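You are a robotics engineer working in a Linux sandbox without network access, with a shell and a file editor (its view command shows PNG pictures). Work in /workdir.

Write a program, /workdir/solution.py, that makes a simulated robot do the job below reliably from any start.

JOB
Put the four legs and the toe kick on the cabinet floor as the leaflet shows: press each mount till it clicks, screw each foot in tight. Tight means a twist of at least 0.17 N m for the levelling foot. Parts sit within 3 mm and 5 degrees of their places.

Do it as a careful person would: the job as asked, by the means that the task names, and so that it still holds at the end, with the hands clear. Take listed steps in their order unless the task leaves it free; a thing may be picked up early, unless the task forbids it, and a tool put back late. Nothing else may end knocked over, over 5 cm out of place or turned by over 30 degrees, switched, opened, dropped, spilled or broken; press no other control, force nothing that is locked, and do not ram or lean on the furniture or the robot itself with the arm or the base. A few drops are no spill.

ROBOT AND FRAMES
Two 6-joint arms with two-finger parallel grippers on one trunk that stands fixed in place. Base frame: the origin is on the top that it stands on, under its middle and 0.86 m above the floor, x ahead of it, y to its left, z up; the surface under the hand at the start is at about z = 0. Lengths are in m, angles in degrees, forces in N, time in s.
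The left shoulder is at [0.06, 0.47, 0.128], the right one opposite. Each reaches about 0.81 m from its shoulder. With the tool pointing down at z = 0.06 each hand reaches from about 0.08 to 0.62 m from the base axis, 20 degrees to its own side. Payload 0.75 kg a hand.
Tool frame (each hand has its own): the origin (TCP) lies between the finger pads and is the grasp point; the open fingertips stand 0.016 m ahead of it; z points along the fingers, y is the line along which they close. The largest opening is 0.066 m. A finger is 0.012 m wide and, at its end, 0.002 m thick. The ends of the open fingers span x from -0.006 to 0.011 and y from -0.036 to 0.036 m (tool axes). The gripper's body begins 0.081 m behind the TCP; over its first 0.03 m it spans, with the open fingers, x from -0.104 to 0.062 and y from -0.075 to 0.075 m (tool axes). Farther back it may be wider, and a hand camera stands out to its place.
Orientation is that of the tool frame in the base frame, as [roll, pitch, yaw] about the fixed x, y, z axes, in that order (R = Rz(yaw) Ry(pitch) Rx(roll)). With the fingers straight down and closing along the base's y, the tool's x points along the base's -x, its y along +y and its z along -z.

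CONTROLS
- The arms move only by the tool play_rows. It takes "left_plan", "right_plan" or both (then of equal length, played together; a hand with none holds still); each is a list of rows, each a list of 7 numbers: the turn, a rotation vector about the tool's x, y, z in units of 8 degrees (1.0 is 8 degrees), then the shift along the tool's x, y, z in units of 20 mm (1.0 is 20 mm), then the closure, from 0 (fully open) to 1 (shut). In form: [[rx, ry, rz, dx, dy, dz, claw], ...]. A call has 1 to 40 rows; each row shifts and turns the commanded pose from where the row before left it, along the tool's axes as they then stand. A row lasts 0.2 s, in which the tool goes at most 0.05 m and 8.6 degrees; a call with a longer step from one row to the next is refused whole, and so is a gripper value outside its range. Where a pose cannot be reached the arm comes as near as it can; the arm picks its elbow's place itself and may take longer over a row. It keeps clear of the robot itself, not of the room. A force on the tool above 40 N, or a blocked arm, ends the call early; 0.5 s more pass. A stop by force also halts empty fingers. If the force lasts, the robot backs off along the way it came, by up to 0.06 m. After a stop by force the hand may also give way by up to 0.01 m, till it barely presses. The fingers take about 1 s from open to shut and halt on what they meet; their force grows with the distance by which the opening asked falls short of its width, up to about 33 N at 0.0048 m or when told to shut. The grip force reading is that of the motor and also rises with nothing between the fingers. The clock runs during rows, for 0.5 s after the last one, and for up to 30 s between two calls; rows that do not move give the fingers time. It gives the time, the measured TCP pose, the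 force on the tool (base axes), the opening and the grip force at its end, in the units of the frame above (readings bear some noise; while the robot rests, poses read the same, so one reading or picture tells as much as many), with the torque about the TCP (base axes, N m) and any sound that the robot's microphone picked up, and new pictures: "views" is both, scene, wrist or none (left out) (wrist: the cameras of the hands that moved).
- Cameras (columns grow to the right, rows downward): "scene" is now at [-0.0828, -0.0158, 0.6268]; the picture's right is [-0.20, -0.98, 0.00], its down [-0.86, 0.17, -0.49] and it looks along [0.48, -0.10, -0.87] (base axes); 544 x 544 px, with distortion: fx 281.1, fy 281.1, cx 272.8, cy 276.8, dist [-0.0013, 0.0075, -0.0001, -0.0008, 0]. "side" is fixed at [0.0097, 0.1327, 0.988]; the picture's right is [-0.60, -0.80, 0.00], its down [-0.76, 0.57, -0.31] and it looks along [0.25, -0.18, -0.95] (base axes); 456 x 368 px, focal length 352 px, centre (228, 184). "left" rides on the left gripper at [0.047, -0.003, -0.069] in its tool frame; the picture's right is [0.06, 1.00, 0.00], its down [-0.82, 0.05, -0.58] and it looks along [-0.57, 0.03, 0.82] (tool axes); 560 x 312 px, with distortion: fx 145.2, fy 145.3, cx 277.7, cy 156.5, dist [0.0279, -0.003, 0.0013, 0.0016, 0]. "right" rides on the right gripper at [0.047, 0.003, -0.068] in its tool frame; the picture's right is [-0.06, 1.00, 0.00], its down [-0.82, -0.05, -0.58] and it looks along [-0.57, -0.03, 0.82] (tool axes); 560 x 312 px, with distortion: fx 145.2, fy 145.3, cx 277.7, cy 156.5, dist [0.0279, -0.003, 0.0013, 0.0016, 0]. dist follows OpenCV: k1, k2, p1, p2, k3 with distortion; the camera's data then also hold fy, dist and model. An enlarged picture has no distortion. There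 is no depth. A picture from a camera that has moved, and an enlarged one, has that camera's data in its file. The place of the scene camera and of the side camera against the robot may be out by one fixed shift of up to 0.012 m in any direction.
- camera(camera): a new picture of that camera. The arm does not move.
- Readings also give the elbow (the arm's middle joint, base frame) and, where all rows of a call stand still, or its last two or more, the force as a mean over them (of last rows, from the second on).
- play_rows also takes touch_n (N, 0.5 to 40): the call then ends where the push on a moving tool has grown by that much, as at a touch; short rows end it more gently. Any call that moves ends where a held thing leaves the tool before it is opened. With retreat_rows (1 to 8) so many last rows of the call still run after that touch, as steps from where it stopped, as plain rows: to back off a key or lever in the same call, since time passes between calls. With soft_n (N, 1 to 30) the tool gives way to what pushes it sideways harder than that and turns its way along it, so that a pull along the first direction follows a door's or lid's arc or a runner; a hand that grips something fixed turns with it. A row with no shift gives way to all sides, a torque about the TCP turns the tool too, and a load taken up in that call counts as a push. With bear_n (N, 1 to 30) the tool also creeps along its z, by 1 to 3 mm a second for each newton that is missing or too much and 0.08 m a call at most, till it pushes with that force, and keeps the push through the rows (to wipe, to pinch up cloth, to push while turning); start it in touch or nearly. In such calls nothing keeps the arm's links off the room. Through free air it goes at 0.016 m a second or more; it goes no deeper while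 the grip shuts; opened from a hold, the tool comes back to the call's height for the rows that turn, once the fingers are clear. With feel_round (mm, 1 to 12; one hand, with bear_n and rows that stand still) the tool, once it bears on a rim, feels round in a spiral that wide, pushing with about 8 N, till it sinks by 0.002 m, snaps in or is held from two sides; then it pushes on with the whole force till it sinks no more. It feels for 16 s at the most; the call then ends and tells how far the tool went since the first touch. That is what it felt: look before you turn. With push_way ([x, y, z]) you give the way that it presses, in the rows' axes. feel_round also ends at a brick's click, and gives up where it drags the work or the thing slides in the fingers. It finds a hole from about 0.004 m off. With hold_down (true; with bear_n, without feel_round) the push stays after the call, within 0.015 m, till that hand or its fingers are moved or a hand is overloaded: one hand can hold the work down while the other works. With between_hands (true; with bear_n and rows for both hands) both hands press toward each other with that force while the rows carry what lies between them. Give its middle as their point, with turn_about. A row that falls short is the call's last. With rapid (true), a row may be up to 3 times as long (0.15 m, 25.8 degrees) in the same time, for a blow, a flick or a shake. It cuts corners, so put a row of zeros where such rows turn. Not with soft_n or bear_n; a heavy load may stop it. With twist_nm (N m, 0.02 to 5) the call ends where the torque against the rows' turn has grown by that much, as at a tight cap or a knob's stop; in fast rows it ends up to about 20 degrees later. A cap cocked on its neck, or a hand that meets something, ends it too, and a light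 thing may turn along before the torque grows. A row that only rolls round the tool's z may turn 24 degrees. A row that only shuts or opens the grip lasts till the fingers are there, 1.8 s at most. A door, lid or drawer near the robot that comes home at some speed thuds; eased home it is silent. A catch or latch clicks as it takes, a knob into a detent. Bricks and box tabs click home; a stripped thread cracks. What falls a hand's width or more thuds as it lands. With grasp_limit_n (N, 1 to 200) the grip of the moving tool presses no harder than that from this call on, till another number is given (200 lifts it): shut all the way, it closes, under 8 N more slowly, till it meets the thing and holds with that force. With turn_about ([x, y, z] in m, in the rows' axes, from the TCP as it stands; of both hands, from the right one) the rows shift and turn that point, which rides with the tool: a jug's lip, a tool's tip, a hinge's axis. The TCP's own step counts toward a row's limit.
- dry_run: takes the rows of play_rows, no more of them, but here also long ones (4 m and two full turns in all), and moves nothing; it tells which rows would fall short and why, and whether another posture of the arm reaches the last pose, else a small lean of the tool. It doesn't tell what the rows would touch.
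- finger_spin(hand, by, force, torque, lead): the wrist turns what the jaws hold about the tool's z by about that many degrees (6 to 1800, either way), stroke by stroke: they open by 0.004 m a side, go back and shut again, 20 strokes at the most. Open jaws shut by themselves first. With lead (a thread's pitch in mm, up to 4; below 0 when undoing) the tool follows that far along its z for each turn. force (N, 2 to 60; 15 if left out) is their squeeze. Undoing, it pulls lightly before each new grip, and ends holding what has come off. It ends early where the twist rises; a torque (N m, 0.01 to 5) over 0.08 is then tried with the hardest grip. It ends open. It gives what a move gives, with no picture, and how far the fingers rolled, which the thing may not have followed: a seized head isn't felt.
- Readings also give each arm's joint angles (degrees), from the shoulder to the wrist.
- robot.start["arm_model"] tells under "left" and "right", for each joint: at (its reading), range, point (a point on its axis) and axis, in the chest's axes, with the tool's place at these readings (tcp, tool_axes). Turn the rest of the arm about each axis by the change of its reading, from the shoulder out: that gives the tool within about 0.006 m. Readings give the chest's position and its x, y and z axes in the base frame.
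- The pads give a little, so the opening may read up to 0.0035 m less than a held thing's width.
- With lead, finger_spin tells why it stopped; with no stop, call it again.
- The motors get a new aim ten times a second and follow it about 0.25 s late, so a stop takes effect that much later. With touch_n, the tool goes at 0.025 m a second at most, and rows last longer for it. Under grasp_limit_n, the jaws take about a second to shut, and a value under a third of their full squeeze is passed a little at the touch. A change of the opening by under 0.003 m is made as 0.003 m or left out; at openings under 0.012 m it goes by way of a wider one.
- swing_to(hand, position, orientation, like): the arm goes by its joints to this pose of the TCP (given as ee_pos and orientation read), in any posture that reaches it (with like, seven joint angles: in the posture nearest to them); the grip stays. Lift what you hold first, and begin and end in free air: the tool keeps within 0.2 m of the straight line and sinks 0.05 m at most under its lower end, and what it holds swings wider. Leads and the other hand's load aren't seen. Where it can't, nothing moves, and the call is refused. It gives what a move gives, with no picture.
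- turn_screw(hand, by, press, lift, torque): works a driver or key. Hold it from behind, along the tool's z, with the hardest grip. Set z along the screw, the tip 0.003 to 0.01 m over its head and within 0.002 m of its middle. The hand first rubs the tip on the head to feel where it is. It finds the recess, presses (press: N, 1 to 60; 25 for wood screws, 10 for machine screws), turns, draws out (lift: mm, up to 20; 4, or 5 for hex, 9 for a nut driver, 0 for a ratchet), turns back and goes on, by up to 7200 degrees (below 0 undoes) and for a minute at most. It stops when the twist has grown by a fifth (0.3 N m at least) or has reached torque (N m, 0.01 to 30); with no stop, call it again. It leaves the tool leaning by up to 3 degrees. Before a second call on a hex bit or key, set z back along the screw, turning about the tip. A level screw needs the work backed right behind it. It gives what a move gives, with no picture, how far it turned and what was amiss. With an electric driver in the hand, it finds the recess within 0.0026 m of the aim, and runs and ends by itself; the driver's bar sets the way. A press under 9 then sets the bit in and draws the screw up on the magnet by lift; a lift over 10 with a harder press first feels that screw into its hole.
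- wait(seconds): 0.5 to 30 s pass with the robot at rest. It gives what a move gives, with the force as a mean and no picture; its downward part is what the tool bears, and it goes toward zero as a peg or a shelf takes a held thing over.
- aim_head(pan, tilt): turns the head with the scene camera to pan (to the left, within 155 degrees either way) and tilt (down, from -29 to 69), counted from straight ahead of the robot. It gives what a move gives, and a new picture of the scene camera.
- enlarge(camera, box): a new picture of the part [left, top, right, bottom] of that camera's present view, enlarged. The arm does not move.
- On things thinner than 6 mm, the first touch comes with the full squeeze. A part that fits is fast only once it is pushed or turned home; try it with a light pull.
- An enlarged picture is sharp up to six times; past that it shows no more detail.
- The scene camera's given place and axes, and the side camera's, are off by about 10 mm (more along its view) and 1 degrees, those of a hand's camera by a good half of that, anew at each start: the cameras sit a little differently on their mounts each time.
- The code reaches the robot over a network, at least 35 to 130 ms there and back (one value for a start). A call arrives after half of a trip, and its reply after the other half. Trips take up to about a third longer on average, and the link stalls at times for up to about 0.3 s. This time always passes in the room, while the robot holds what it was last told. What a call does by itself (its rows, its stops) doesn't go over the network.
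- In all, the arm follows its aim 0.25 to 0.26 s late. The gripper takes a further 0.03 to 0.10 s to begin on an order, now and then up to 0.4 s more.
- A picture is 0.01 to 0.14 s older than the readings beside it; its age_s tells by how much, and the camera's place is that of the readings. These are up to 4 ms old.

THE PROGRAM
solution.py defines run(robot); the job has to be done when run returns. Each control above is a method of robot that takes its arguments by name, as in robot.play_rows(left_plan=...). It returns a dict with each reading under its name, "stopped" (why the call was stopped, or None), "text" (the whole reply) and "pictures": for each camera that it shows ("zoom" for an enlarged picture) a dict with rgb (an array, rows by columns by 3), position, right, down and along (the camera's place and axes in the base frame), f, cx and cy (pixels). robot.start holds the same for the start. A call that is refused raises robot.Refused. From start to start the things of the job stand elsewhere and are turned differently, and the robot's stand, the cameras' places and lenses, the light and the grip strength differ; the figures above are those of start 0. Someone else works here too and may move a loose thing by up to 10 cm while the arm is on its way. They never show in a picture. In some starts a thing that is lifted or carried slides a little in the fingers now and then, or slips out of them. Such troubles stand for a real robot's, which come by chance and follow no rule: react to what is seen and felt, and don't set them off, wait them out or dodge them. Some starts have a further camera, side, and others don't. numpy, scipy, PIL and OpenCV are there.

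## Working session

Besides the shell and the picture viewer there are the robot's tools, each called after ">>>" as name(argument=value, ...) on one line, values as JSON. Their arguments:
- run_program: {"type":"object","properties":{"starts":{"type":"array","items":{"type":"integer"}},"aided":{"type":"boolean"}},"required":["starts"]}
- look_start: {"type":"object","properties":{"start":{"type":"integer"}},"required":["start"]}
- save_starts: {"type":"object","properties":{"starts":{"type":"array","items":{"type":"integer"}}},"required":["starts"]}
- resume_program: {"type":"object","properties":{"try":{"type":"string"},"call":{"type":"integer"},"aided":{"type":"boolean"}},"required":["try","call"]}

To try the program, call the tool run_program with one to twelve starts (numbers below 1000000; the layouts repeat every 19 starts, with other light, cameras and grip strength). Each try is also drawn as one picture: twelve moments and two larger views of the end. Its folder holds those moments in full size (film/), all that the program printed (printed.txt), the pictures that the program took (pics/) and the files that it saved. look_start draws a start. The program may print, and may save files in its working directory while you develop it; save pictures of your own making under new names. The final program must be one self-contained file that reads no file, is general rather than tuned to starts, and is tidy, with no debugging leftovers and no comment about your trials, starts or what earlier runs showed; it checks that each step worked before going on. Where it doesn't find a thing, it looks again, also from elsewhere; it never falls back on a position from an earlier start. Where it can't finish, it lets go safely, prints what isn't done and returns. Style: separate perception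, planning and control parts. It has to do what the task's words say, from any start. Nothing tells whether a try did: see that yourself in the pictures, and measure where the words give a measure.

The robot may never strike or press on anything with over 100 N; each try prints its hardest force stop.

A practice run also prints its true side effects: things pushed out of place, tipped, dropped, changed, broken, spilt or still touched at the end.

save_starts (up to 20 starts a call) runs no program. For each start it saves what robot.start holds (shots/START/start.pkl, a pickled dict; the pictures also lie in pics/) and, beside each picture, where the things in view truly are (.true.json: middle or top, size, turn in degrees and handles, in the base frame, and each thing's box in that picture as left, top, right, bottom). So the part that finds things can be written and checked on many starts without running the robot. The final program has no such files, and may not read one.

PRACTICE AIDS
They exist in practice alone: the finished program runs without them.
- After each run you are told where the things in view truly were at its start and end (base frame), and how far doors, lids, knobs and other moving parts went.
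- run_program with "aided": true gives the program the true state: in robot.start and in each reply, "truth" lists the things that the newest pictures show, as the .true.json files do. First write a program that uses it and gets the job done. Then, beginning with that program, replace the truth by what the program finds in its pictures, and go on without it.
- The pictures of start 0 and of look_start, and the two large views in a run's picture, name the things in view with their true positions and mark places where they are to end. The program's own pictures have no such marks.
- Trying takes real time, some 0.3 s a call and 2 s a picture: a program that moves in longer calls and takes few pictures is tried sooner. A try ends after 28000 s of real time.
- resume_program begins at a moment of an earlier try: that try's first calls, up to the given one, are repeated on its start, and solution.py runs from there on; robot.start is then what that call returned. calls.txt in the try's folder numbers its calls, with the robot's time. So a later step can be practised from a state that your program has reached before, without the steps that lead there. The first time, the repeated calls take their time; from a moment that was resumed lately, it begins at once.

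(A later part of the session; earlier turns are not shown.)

```bash
cd /workdir && ls && wc -l src/*
```

```text
__pycache__
a1.txt
a2.txt
a_new.txt
a_old.txt
all8.sh
build.py
cal1.py
cal1.txt
cal2.py
cal3.py
cal4.py
cal_0.pkl
cal_11.pkl
cal_4.pkl
core.py
dev.py
devrun.py
e1.py
e2.py
e3.py
e4.py
e5.py
e6.py
e7.py
ed.py
final.py
footlog.py
ghosts.pkl
lay
lay_old
lg.sh
lib.py
locs.py
look1.py
look2.py
looseset.pkl
lst.py
mkset.py
mont.py
mos.pkl
ovs.py
pics
pp.py
presslog.py
runs
servo.pkl
shots
solution.py
solution_dev.py
src
src_028
src_029
src_031
src_032
src_033
src_034
srv.py
srv2.py
srv3.py
st_cal11.pkl
st_f1.pkl
st_f2.pkl
st_h0.pkl
st_h1.pkl
st_k0.pkl
st_m1.pkl
st_m2.pkl
st_t1.pkl
start0
survey.py
t1.py
t10.py
t11.py
t12.py
t13.py
t14.py
t15.py
t16.py
t2.py
t20.py
t21.py
t22.py
t23.py
t24.py
t25.py
t26.py
t27.py
t28.py
t28_0.pkl
t28_1.pkl
t28_2.pkl
t28_3.pkl
t28_4.pkl
t29.py
t3.py
t4.py
t5.py
t6.py
t7.py
t8.py
t9.py
tr.py
v1.py
v2.py
v3.py
v4.py
view
vis.py
   123 src/10_geometry.py
   323 src/20_shapes.py
    77 src/30_kinematics.py
   185 src/40_edges.py
   256 src/50_finding.py
   302 src/55_eyes.py
   392 src/60_planning.py
   230 src/70_arm.py
   416 src/80_job.py
  2304 total
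```

```bash
cd /workdir && cat src/80_job.py
```

```text
# ----------------------------------------------------------------------------
# Control: the steps of the job
# ----------------------------------------------------------------------------

TIGHT, PITCH, STUCK = 0.22, 0.003, 11
# The hardest push while the fingers hold a part, and how deep it has to be in before they let go.
PRESSES = {MOUNT: (27, 0.003), TUBE: (27, 0.004), KICK: (10, 0.012), FOOT: (9, 0.006)}


class Job:
    """Fits the parts in the leaflet's order and checks each step."""

    def __init__(self, robot):
        self.failures = Trouble, robot.Refused
        self.arms = {side: Arm(robot, side) for side in SIDES}
        self.table = Table()
        self.eyes = Eyes(robot, self.table)
        self.planner = Planner(self.table, self.arms)
        self.calibrated = set()
        self.attempt = Move()
        self.fumbles = 0

    def run(self):
        self.work()
        self.leave()
        for shape in FITTINGS:
            left = len(set(self.table.seats(shape)) - self.table.home)
            print(f'{shape.name}: ' + (f'{left} not fitted' if left else 'done'))

    def work(self):
        """Takes step after step. The table is looked over for each kind of part, after each trouble and at the end."""
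        looked_for, most = [], 0
        for _ in range(120):
            shape, self.attempt = self.table.due(), Move()
            try:
                if looked_for != [shape]:
                    self.take_stock(shape)
                    looked_for = [shape]
                elif shape is None:
                    return
                else:
                    self.next_step(shape)
            except self.failures as trouble:
                print(f'Trouble: {trouble}.')
                looked_for, self.fumbles = [], self.fumbles + 1
                self.planner.failed.append(self.attempt)
                self.back_off()
            if len(self.table.home) > most:
                most, self.planner.failed = len(self.table.home), []
            if len(self.planner.failed) > 10:
                return

    def next_step(self, shape):
        table = self.table
        free = [seat for seat in table.seats(shape) if seat not in table.placed]
        unfinished = [seat for seat in table.seats(shape) if seat in table.placed and seat not in table.home]
        track = self.planner.panel_track() if shape is MOUNT else []
        if track:
            free = [seat for seat in free if self.planner.margins(table.mouths(seat)).min() > 0]
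        if table.held:
            side, held = next(iter(table.held.items()))
            self.deliver(self.arms[side], free if held.shape is shape and self.fumbles < 3 else [])
        elif unfinished:
            (self.screw_in if shape is FOOT else self.press_home)(unfinished[0])
        elif track and table.home and (not free or len(table.home) > 1):
            blocking = [body for body in table.loose if body.shape is not KICK and clearance(body.points, track) < 0]
            if blocking:
                self.pick(blocking[:1], [])
            else:
                self.shift_panel()
        else:
            self.pick([body for body in table.loose if body.shape is shape], free)

    def take_stock(self, shape):
        """Looks the table over, and with the hand cameras too if a part that is needed next is missing."""
        for arm in self.arms.values():
            self.park(arm)
        self.eyes.survey()
        for arm in self.arms.values():
            if arm.side not in self.calibrated:
                self.calibrate(arm)
        for arm in self.arms.values():
            for pose in self.planner.table_views(arm.side):
                counted = *self.table.loose, *self.table.held.values(), *self.table.placed
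                if shape and sum(thing.shape is shape for thing in counted) < FITTINGS[shape].count:
                    self.go(arm, pose)
                    self.eyes.survey_from(arm)

    def calibrate(self, arm):
        """Finds how the arm and its camera truly stand, from looks at the panel."""
        looks = []
        for joints in list(self.planner.panel_views(arm.side)):
            self.take_posture(arm, joints)
            looks.append((arm.joints, self.eyes.panel_pictures(arm)))
        if not self.eyes.calibrate(arm, looks):
            raise Trouble(f'the {arm.side} arm could not be calibrated')
        self.calibrated.add(arm.side)

    def park(self, arm):
        joints = self.planner.parked(arm.side)
        if abs(joints - arm.joints).max() > rad(5):
            self.sweep(arm, joints)

    def take_posture(self, arm, joints):
        for other in self.arms.values():
            if other is not arm:
                self.park(other)
        self.sweep(arm, joints)

    def sweep(self, arm, joints):
        arrived = joints is not None and arm.sweep(joints, self.planner.bump(arm.side, joints))
        self.check_hold(arm)
        if not arrived:
            raise Trouble(f'the {arm.side} arm did not get where it should')

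    def go(self, arm, pose):
        self.take_posture(arm, arm.model.joints(pose))

    def withdraw(self, arm, way):
        """Moves the tool straight by the offset, or by as much of it as the arm can reach."""
        for share in (1, 0.75, 0.5, 0.3):
            pose = shifted(arm.pose, share * way)
            if arm.model.joints(pose) is not None:
                arm.line(pose)
                return

    def check_hold(self, arm):
        held = self.table.held.get(arm.side)
        if held and not arm.holds(held.shape):
            del self.table.held[arm.side]
            raise Trouble(f'the {held.shape.name} is not in the fingers')

    def close_in(self, arm, pose, way=0.035):
        """Brings the open hand to a pose along its fingers."""
        if not arm.approach(pose, -way * pose[:3, 2], 3, arm.accuracy):
            raise Trouble('the hand met something on its way')

    def let_go(self, arm, opening):
        arm.relax()
        arm.grip(opening)
        self.table.held.pop(arm.side, None)
        self.withdraw(arm, -0.055 * arm.pose[:3, 2])

    def choose(self, bodies, seats):
        """Chooses one of the bodies and a grasp that suits the seats, and measures it from there."""
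        if not bodies:
            raise Trouble('a part cannot be found')
        move, last = self.planner.pick(bodies, seats), Move()
        body = move.aim[0] if move.cost < np.inf else bodies[self.fumbles % len(bodies)]
        if body.shape is not KICK and (move.cost == np.inf or tilt_of(body.pose) > 13 or self.table.misses(body)):
            view = self.attempt = self.planner.end_view(body)
            if view.cost == np.inf:
                self.table.dismiss(body)
            self.go(self.arms[view.side], view.pose)
            self.eyes.inspect(self.arms[view.side], body)
            move = self.planner.pick([body], seats)
        for _ in range(5):
            if self.table.adopt(body):
                raise Trouble(f'the {body.shape.name} is in a seat already')
            if move.cost == np.inf:
                break
            self.attempt = move
            if move.side == last.side and norm(difference(move.pose, last.pose) / np.repeat([0.025, 0.8], 3)) < 1:
                return move
            arm, last = self.arms[move.side], move
            arm.set_opening(move.opening)
            self.go(arm, self.planner.hover(arm.side, move.pose, move.opening))
            self.eyes.look_at_loose(arm, body)
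            move = self.planner.pick([body], seats)
        raise Trouble(f'no grasp of the {body.shape.name} was found')

    def pick(self, bodies, seats):
        move = self.choose(bodies, seats)
        arm, (body, held) = self.arms[move.side], move.aim
        arm.set_opening(move.opening)
        self.go(arm, backed(move.pose, 0.035))
        before = body.place
        self.eyes.look_at_loose(arm, body)
        if norm(body.place - before) > 0.006:
            raise Trouble(f'the {body.shape.name} has moved')
        self.close_in(arm, shifted(move.pose, body.place - before))
        arm.grip(0)
        if not arm.holds(body.shape):
            arm.grip(move.opening)
            raise Trouble(f'the fingers missed the {body.shape.name}')
        body.pose = arm.pose @ held.pose
        if not self.work_loose(arm, body):
            arm.relax()
            arm.grip(move.opening)
            raise Trouble(f'the {body.shape.name} sticks')
        self.table.loose.remove(body)
        self.table.held[arm.side], self.fumbles = held, 0
        self.withdraw(arm, 0.045 * UP)
        self.check_hold(arm)
        self.eyes.look_in_hand(arm)

    def work_loose(self, arm, body):
        """Lifts a gripped part a little, and twists it free if it sticks; tells whether it came.

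        One that leans in its holder is set upright first."""
        start = arm.pose
        if 2 < tilt_of(body.pose) < 13:
            stem = apply(body.pose, -0.008 * UP)
            start = frame(aligning(body.axis, UP), stem + 0.002 * UP) @ shifted(start, -stem)
            arm.line(start)
        arm.line(raised(start, 0.015))
        if arm.push_force < -STUCK and body.shape is not KICK:
            arm.line(start)
            arm.follow([arm.joints] + self.planner.way_out(arm.side, start, body))
            return arm.push_force > -STUCK or arm.pose[2, 3] > start[2, 3] + 0.018
        return True

    def deliver(self, arm, seats):
        self.check_hold(arm)
        move = self.attempt = self.planner.put(arm.side, seats)
        if move.cost == np.inf:
            raise Trouble(f'there is no way to put the {self.table.held[arm.side].shape.name} down')
        (self.set_down if move.aim is None else self.insert)(arm, move)

    def set_down(self, arm, move):
        held = self.table.held[arm.side]
        rest = move.pose @ held.pose
        self.go(arm, raised(move.pose, 0.045))
        self.eyes.look_in_hand(arm)
        pose = self.tool_pose(arm, rest)
        if not arm.approach(raised(pose, 0.004), 0.04 * UP, 3, 0.003):
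            raise Trouble('the hand met something on its way')
        arm.press(pose, 5)
        self.table.loose.append(held.moved(arm.pose))
        self.let_go(arm, move.opening)

    def tool_pose(self, arm, target):
        """The tool's pose that brings the held part to the target, a round part with the least turn."""
        held = self.table.held[arm.side]
        now = arm.pose @ held.pose
        turn = target[:3, :3] if held.shape is KICK else aligning(now[:3, 2], target[:3, 2]) @ now[:3, :3]
        return frame(turn, target[:3, 3]) @ inverse(held.pose)

    def line_up(self, arm, seat, pose):
        """Measures the held part and its seat, and brings it just over the mouth; returns the tool's pose at home."""
        table, travel = self.table, FITTINGS[seat.shape].travel
        self.go(arm, self.planner.lookout(arm.side, pose, seat))
        seen = [self.eyes.look_at_panel(arm, table.mouths(seat) if seat.shape is MOUNT else ())]
        seen += [self.eyes.look_at_placed(arm, below) for below in table.supports(seat)]
        if not (any(seen) if seat.shape is KICK or self.fumbles else seen[-1]):
            raise Trouble(f'the seat of the {seat.shape.name} cannot be made out')
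        if not self.eyes.look_in_hand(arm):
            raise Trouble(f'the {seat.shape.name} cannot be made out in the hand')
        self.go(arm, raised(self.tool_pose(arm, table.target(seat)), travel + 0.016))
        self.eyes.look_in_hand(arm)
        pose = self.tool_pose(arm, table.target(seat))
        arm.approach(raised(pose, travel + 0.004), 0.012 * UP, 2, 0.0006)
        self.check_hold(arm)
        return pose

    def insert(self, arm, move):
        """Puts the held part into its seat and pushes it down."""
        table, seat, pose = self.table, move.aim, move.pose
        shape, travel, (force, depth) = seat.shape, FITTINGS[seat.shape].travel, PRESSES[seat.shape]
        for again in range(3):
            pose, target = self.line_up(arm, seat, pose), table.target(seat)
            arm.heard = ''
            if shape is KICK or again:
                arm.wriggle(raised(pose, travel - (0.006 if shape is KICK else 0.003)))
            arm.press(pose, force, lambda: 'snap' in arm.heard, target[:3, 3] if shape is TUBE else None)
            arm.relax()
            self.eyes.look_in_hand(arm)
            placed = arm.pose @ table.held[arm.side].pose
            if placed[2, 3] - target[2, 3] < travel - depth or not arm.holds(shape):
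                break
            self.withdraw(arm, (travel + 0.015) * UP)
        else:
            raise Trouble(f'the {shape.name} would not go in')
        table.placed[seat] = inverse(table.panel.pose) @ placed
        self.let_go(arm, move.opening)
        self.check_seat(arm, seat)
        if table.standing_out(seat) < 0.0018 and shape is not FOOT and (shape is not MOUNT or 'snap' in arm.heard):
            table.home.add(seat)

    def check_seat(self, arm, seat):
        self.eyes.look_at_panel(arm)
        if not self.eyes.look_at_placed(arm, seat):
            self.table.unseen[seat] += 1
            raise Trouble(f'the {seat.shape.name} is not in its seat')
        del self.table.unseen[seat]

    def press_home(self, seat):
        """Presses a placed part down with the shut fingers."""
        top = grasp(seat.shape, 0)[:3, 3] * [1, 1, 0] + (seat.shape.half + FINGERTIP + 0.004) * UP
        move = self.attempt = self.planner.from_above(seat, frame(None, top), 0)
        if move.cost == np.inf:
            raise Trouble(f'no arm can press on the {seat.shape.name}')
        arm = self.arms[move.side]
        arm.set_opening(0.04)
        self.go(arm, self.planner.hover(arm.side, move.pose, 0.04))
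        self.check_seat(arm, seat)
        place = apply(self.table.part(seat).pose, top)
        pose = frame(move.pose[:3, :3], place - 0.0025 * move.pose[:3, 0])
        arm.grip(0)
        self.go(arm, backed(pose, 0.02))
        self.close_in(arm, pose, 0.02)
        arm.heard = ''
        arm.press(raised(pose, -0.025 - self.table.standing_out(seat)), 15 if seat.shape is KICK else 30,
                  lambda: 'snap' in arm.heard, place if seat.shape is TUBE else None)
        arm.relax()
        self.withdraw(arm, 0.06 * UP)
        arm.grip(0.04)
        self.check_seat(arm, seat)
        if self.table.standing_out(seat) > 0.0022:
            raise Trouble(f'the {seat.shape.name} does not go down')
        self.table.home.add(seat)

    def screw_in(self, seat):
        """Turns a foot, stroke by stroke, until it is down and has twice withstood the twist.

        A push down, and at the end a little sideways, keeps the tube from turning along."""
        table = self.table
        side, first, stroke = self.planner.stroke(seat)
        arm = self.arms[side]
        arm.set_opening(FULL_GAP)
        self.go(arm, self.planner.hover(side, self.planner.on_foot(side, seat, first), FULL_GAP))
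        self.check_seat(arm, seat)
        if table.lean(seat) > 2.5:
            self.straighten(arm, seat, first)
        self.reach_foot(arm, seat, first)
        sideways = self.planner.firm_way(side, seat)
        stops, stalls = 0, 0
        while stops < 2:
            height = table.standing_out(seat)
            last = height < 0.0032 or stalls > 0
            turn = min(stroke, 45 if stops else max(0, height) / PITCH * 360 + 100)
            arm.grip(0)
            if not arm.holds(FOOT) or stalls > 8:
                arm.grip(FULL_GAP)
                raise Trouble('the foot does not get tight')
            arm.push(last * min(5 + 1.3 * stalls, 9) * sideways - (22 if last else 16) * UP)
            stopped = not arm.roll(turn, 11 if last else 20, twist_nm=TIGHT)
            arm.relax()
            arm.grip(FULL_GAP)
            arm.roll(deg(first - arm.joints[5]))
            if not self.eyes.look_at_placed(arm, seat):
                raise Trouble('the foot is not in its seat')
            stops = stops + 1 if stopped and table.standing_out(seat) < 0.0015 else 0
            stalls += not stops and height - table.standing_out(seat) < 0.5 * PITCH * turn / 360
            if stops < 2:
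                arm.settle(self.planner.on_foot(side, seat, first), UP, 0.001, 3)
        self.withdraw(arm, 0.05 * UP)
        self.check_seat(arm, seat)
        for _ in range(2):
            if table.lean(seat) > 1.4:
                self.straighten(arm, seat, first)
        if table.lean(seat) > 2:
            raise Trouble('the leg leans')
        table.home.add(seat)

    def reach_foot(self, arm, seat, roll):
        pose = self.planner.on_foot(arm.side, seat, roll)
        self.go(arm, backed(pose, 0.025))
        self.close_in(arm, pose, 0.025)

    def straighten(self, arm, seat, roll):
        """Takes a leaning leg by its foot, sets it upright and presses it down with a little turn."""
        self.reach_foot(arm, seat, roll)
        arm.grip(0)
        arm.settle(shifted(arm.pose, 0.07 * (UP - self.table.part(seat).axis)), UP, 0.0007)
        arm.push(-22 * UP)
        arm.roll(30, 11, twist_nm=TIGHT)
        self.let_go(arm, FULL_GAP)
        self.check_seat(arm, seat)

    def shift_panel(self):
        """Drags the panel by a mount that is home."""
        shift = self.planner.panel_shift()
        moves = [self.planner.from_above(seat, grasp(MOUNT, 0), FITTINGS[MOUNT].width)._replace(aim=seat)
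                 for seat in self.table.home]
        move = cheapest(move._replace(cost=move.cost + self.planner.strain(move.side, shifted(move.pose, shift)))
                        for move in moves if move.side)
        if move.cost == np.inf:
            raise Trouble('no arm can shift the cabinet floor')
        arm = self.arms[move.side]
        arm.set_opening(move.opening)
        self.go(arm, self.planner.hover(arm.side, move.pose, move.opening))
        self.check_seat(arm, move.aim)
        pose = frame(move.pose[:3, :3], self.table.part(move.aim).place + grasp(MOUNT, 0)[:3, 3])
        self.go(arm, backed(pose, 0.035))
        self.close_in(arm, pose)
        arm.grip(0)
        for share in (0.25, 0.5, 0.75, 1, 1) if arm.holds(MOUNT) else ():
            if not arm.line(shifted(pose, share * shift), 0.005):
                break
        self.table.panel.pose = shifted(self.table.panel.pose, (arm.pose[:3, 3] - pose[:3, 3]) * [1, 1, 0])
        self.let_go(arm, move.opening)
        self.take_stock(MOUNT)

    def back_off(self):
        """Gets the hands clear after a trouble."""
        for arm in self.arms.values():
            with suppress(Trouble):
                self.check_hold(arm)
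            if arm.pose[2, 3] < 0.2:
                arm.relax()
                self.withdraw(arm, 0.05 * (UP if arm.side in self.table.held else -arm.pose[:3, 2]))

    def leave(self):
        """Sets down what the hands still hold and takes them clear."""
        for arm in self.arms.values():
            try:
                if arm.side in self.table.held:
                    self.deliver(arm, [])
                self.park(arm)
            except self.failures as trouble:
                print(f'The {arm.side} hand is not clear: {trouble}.')


def run(robot):
    Job(robot).run()
```

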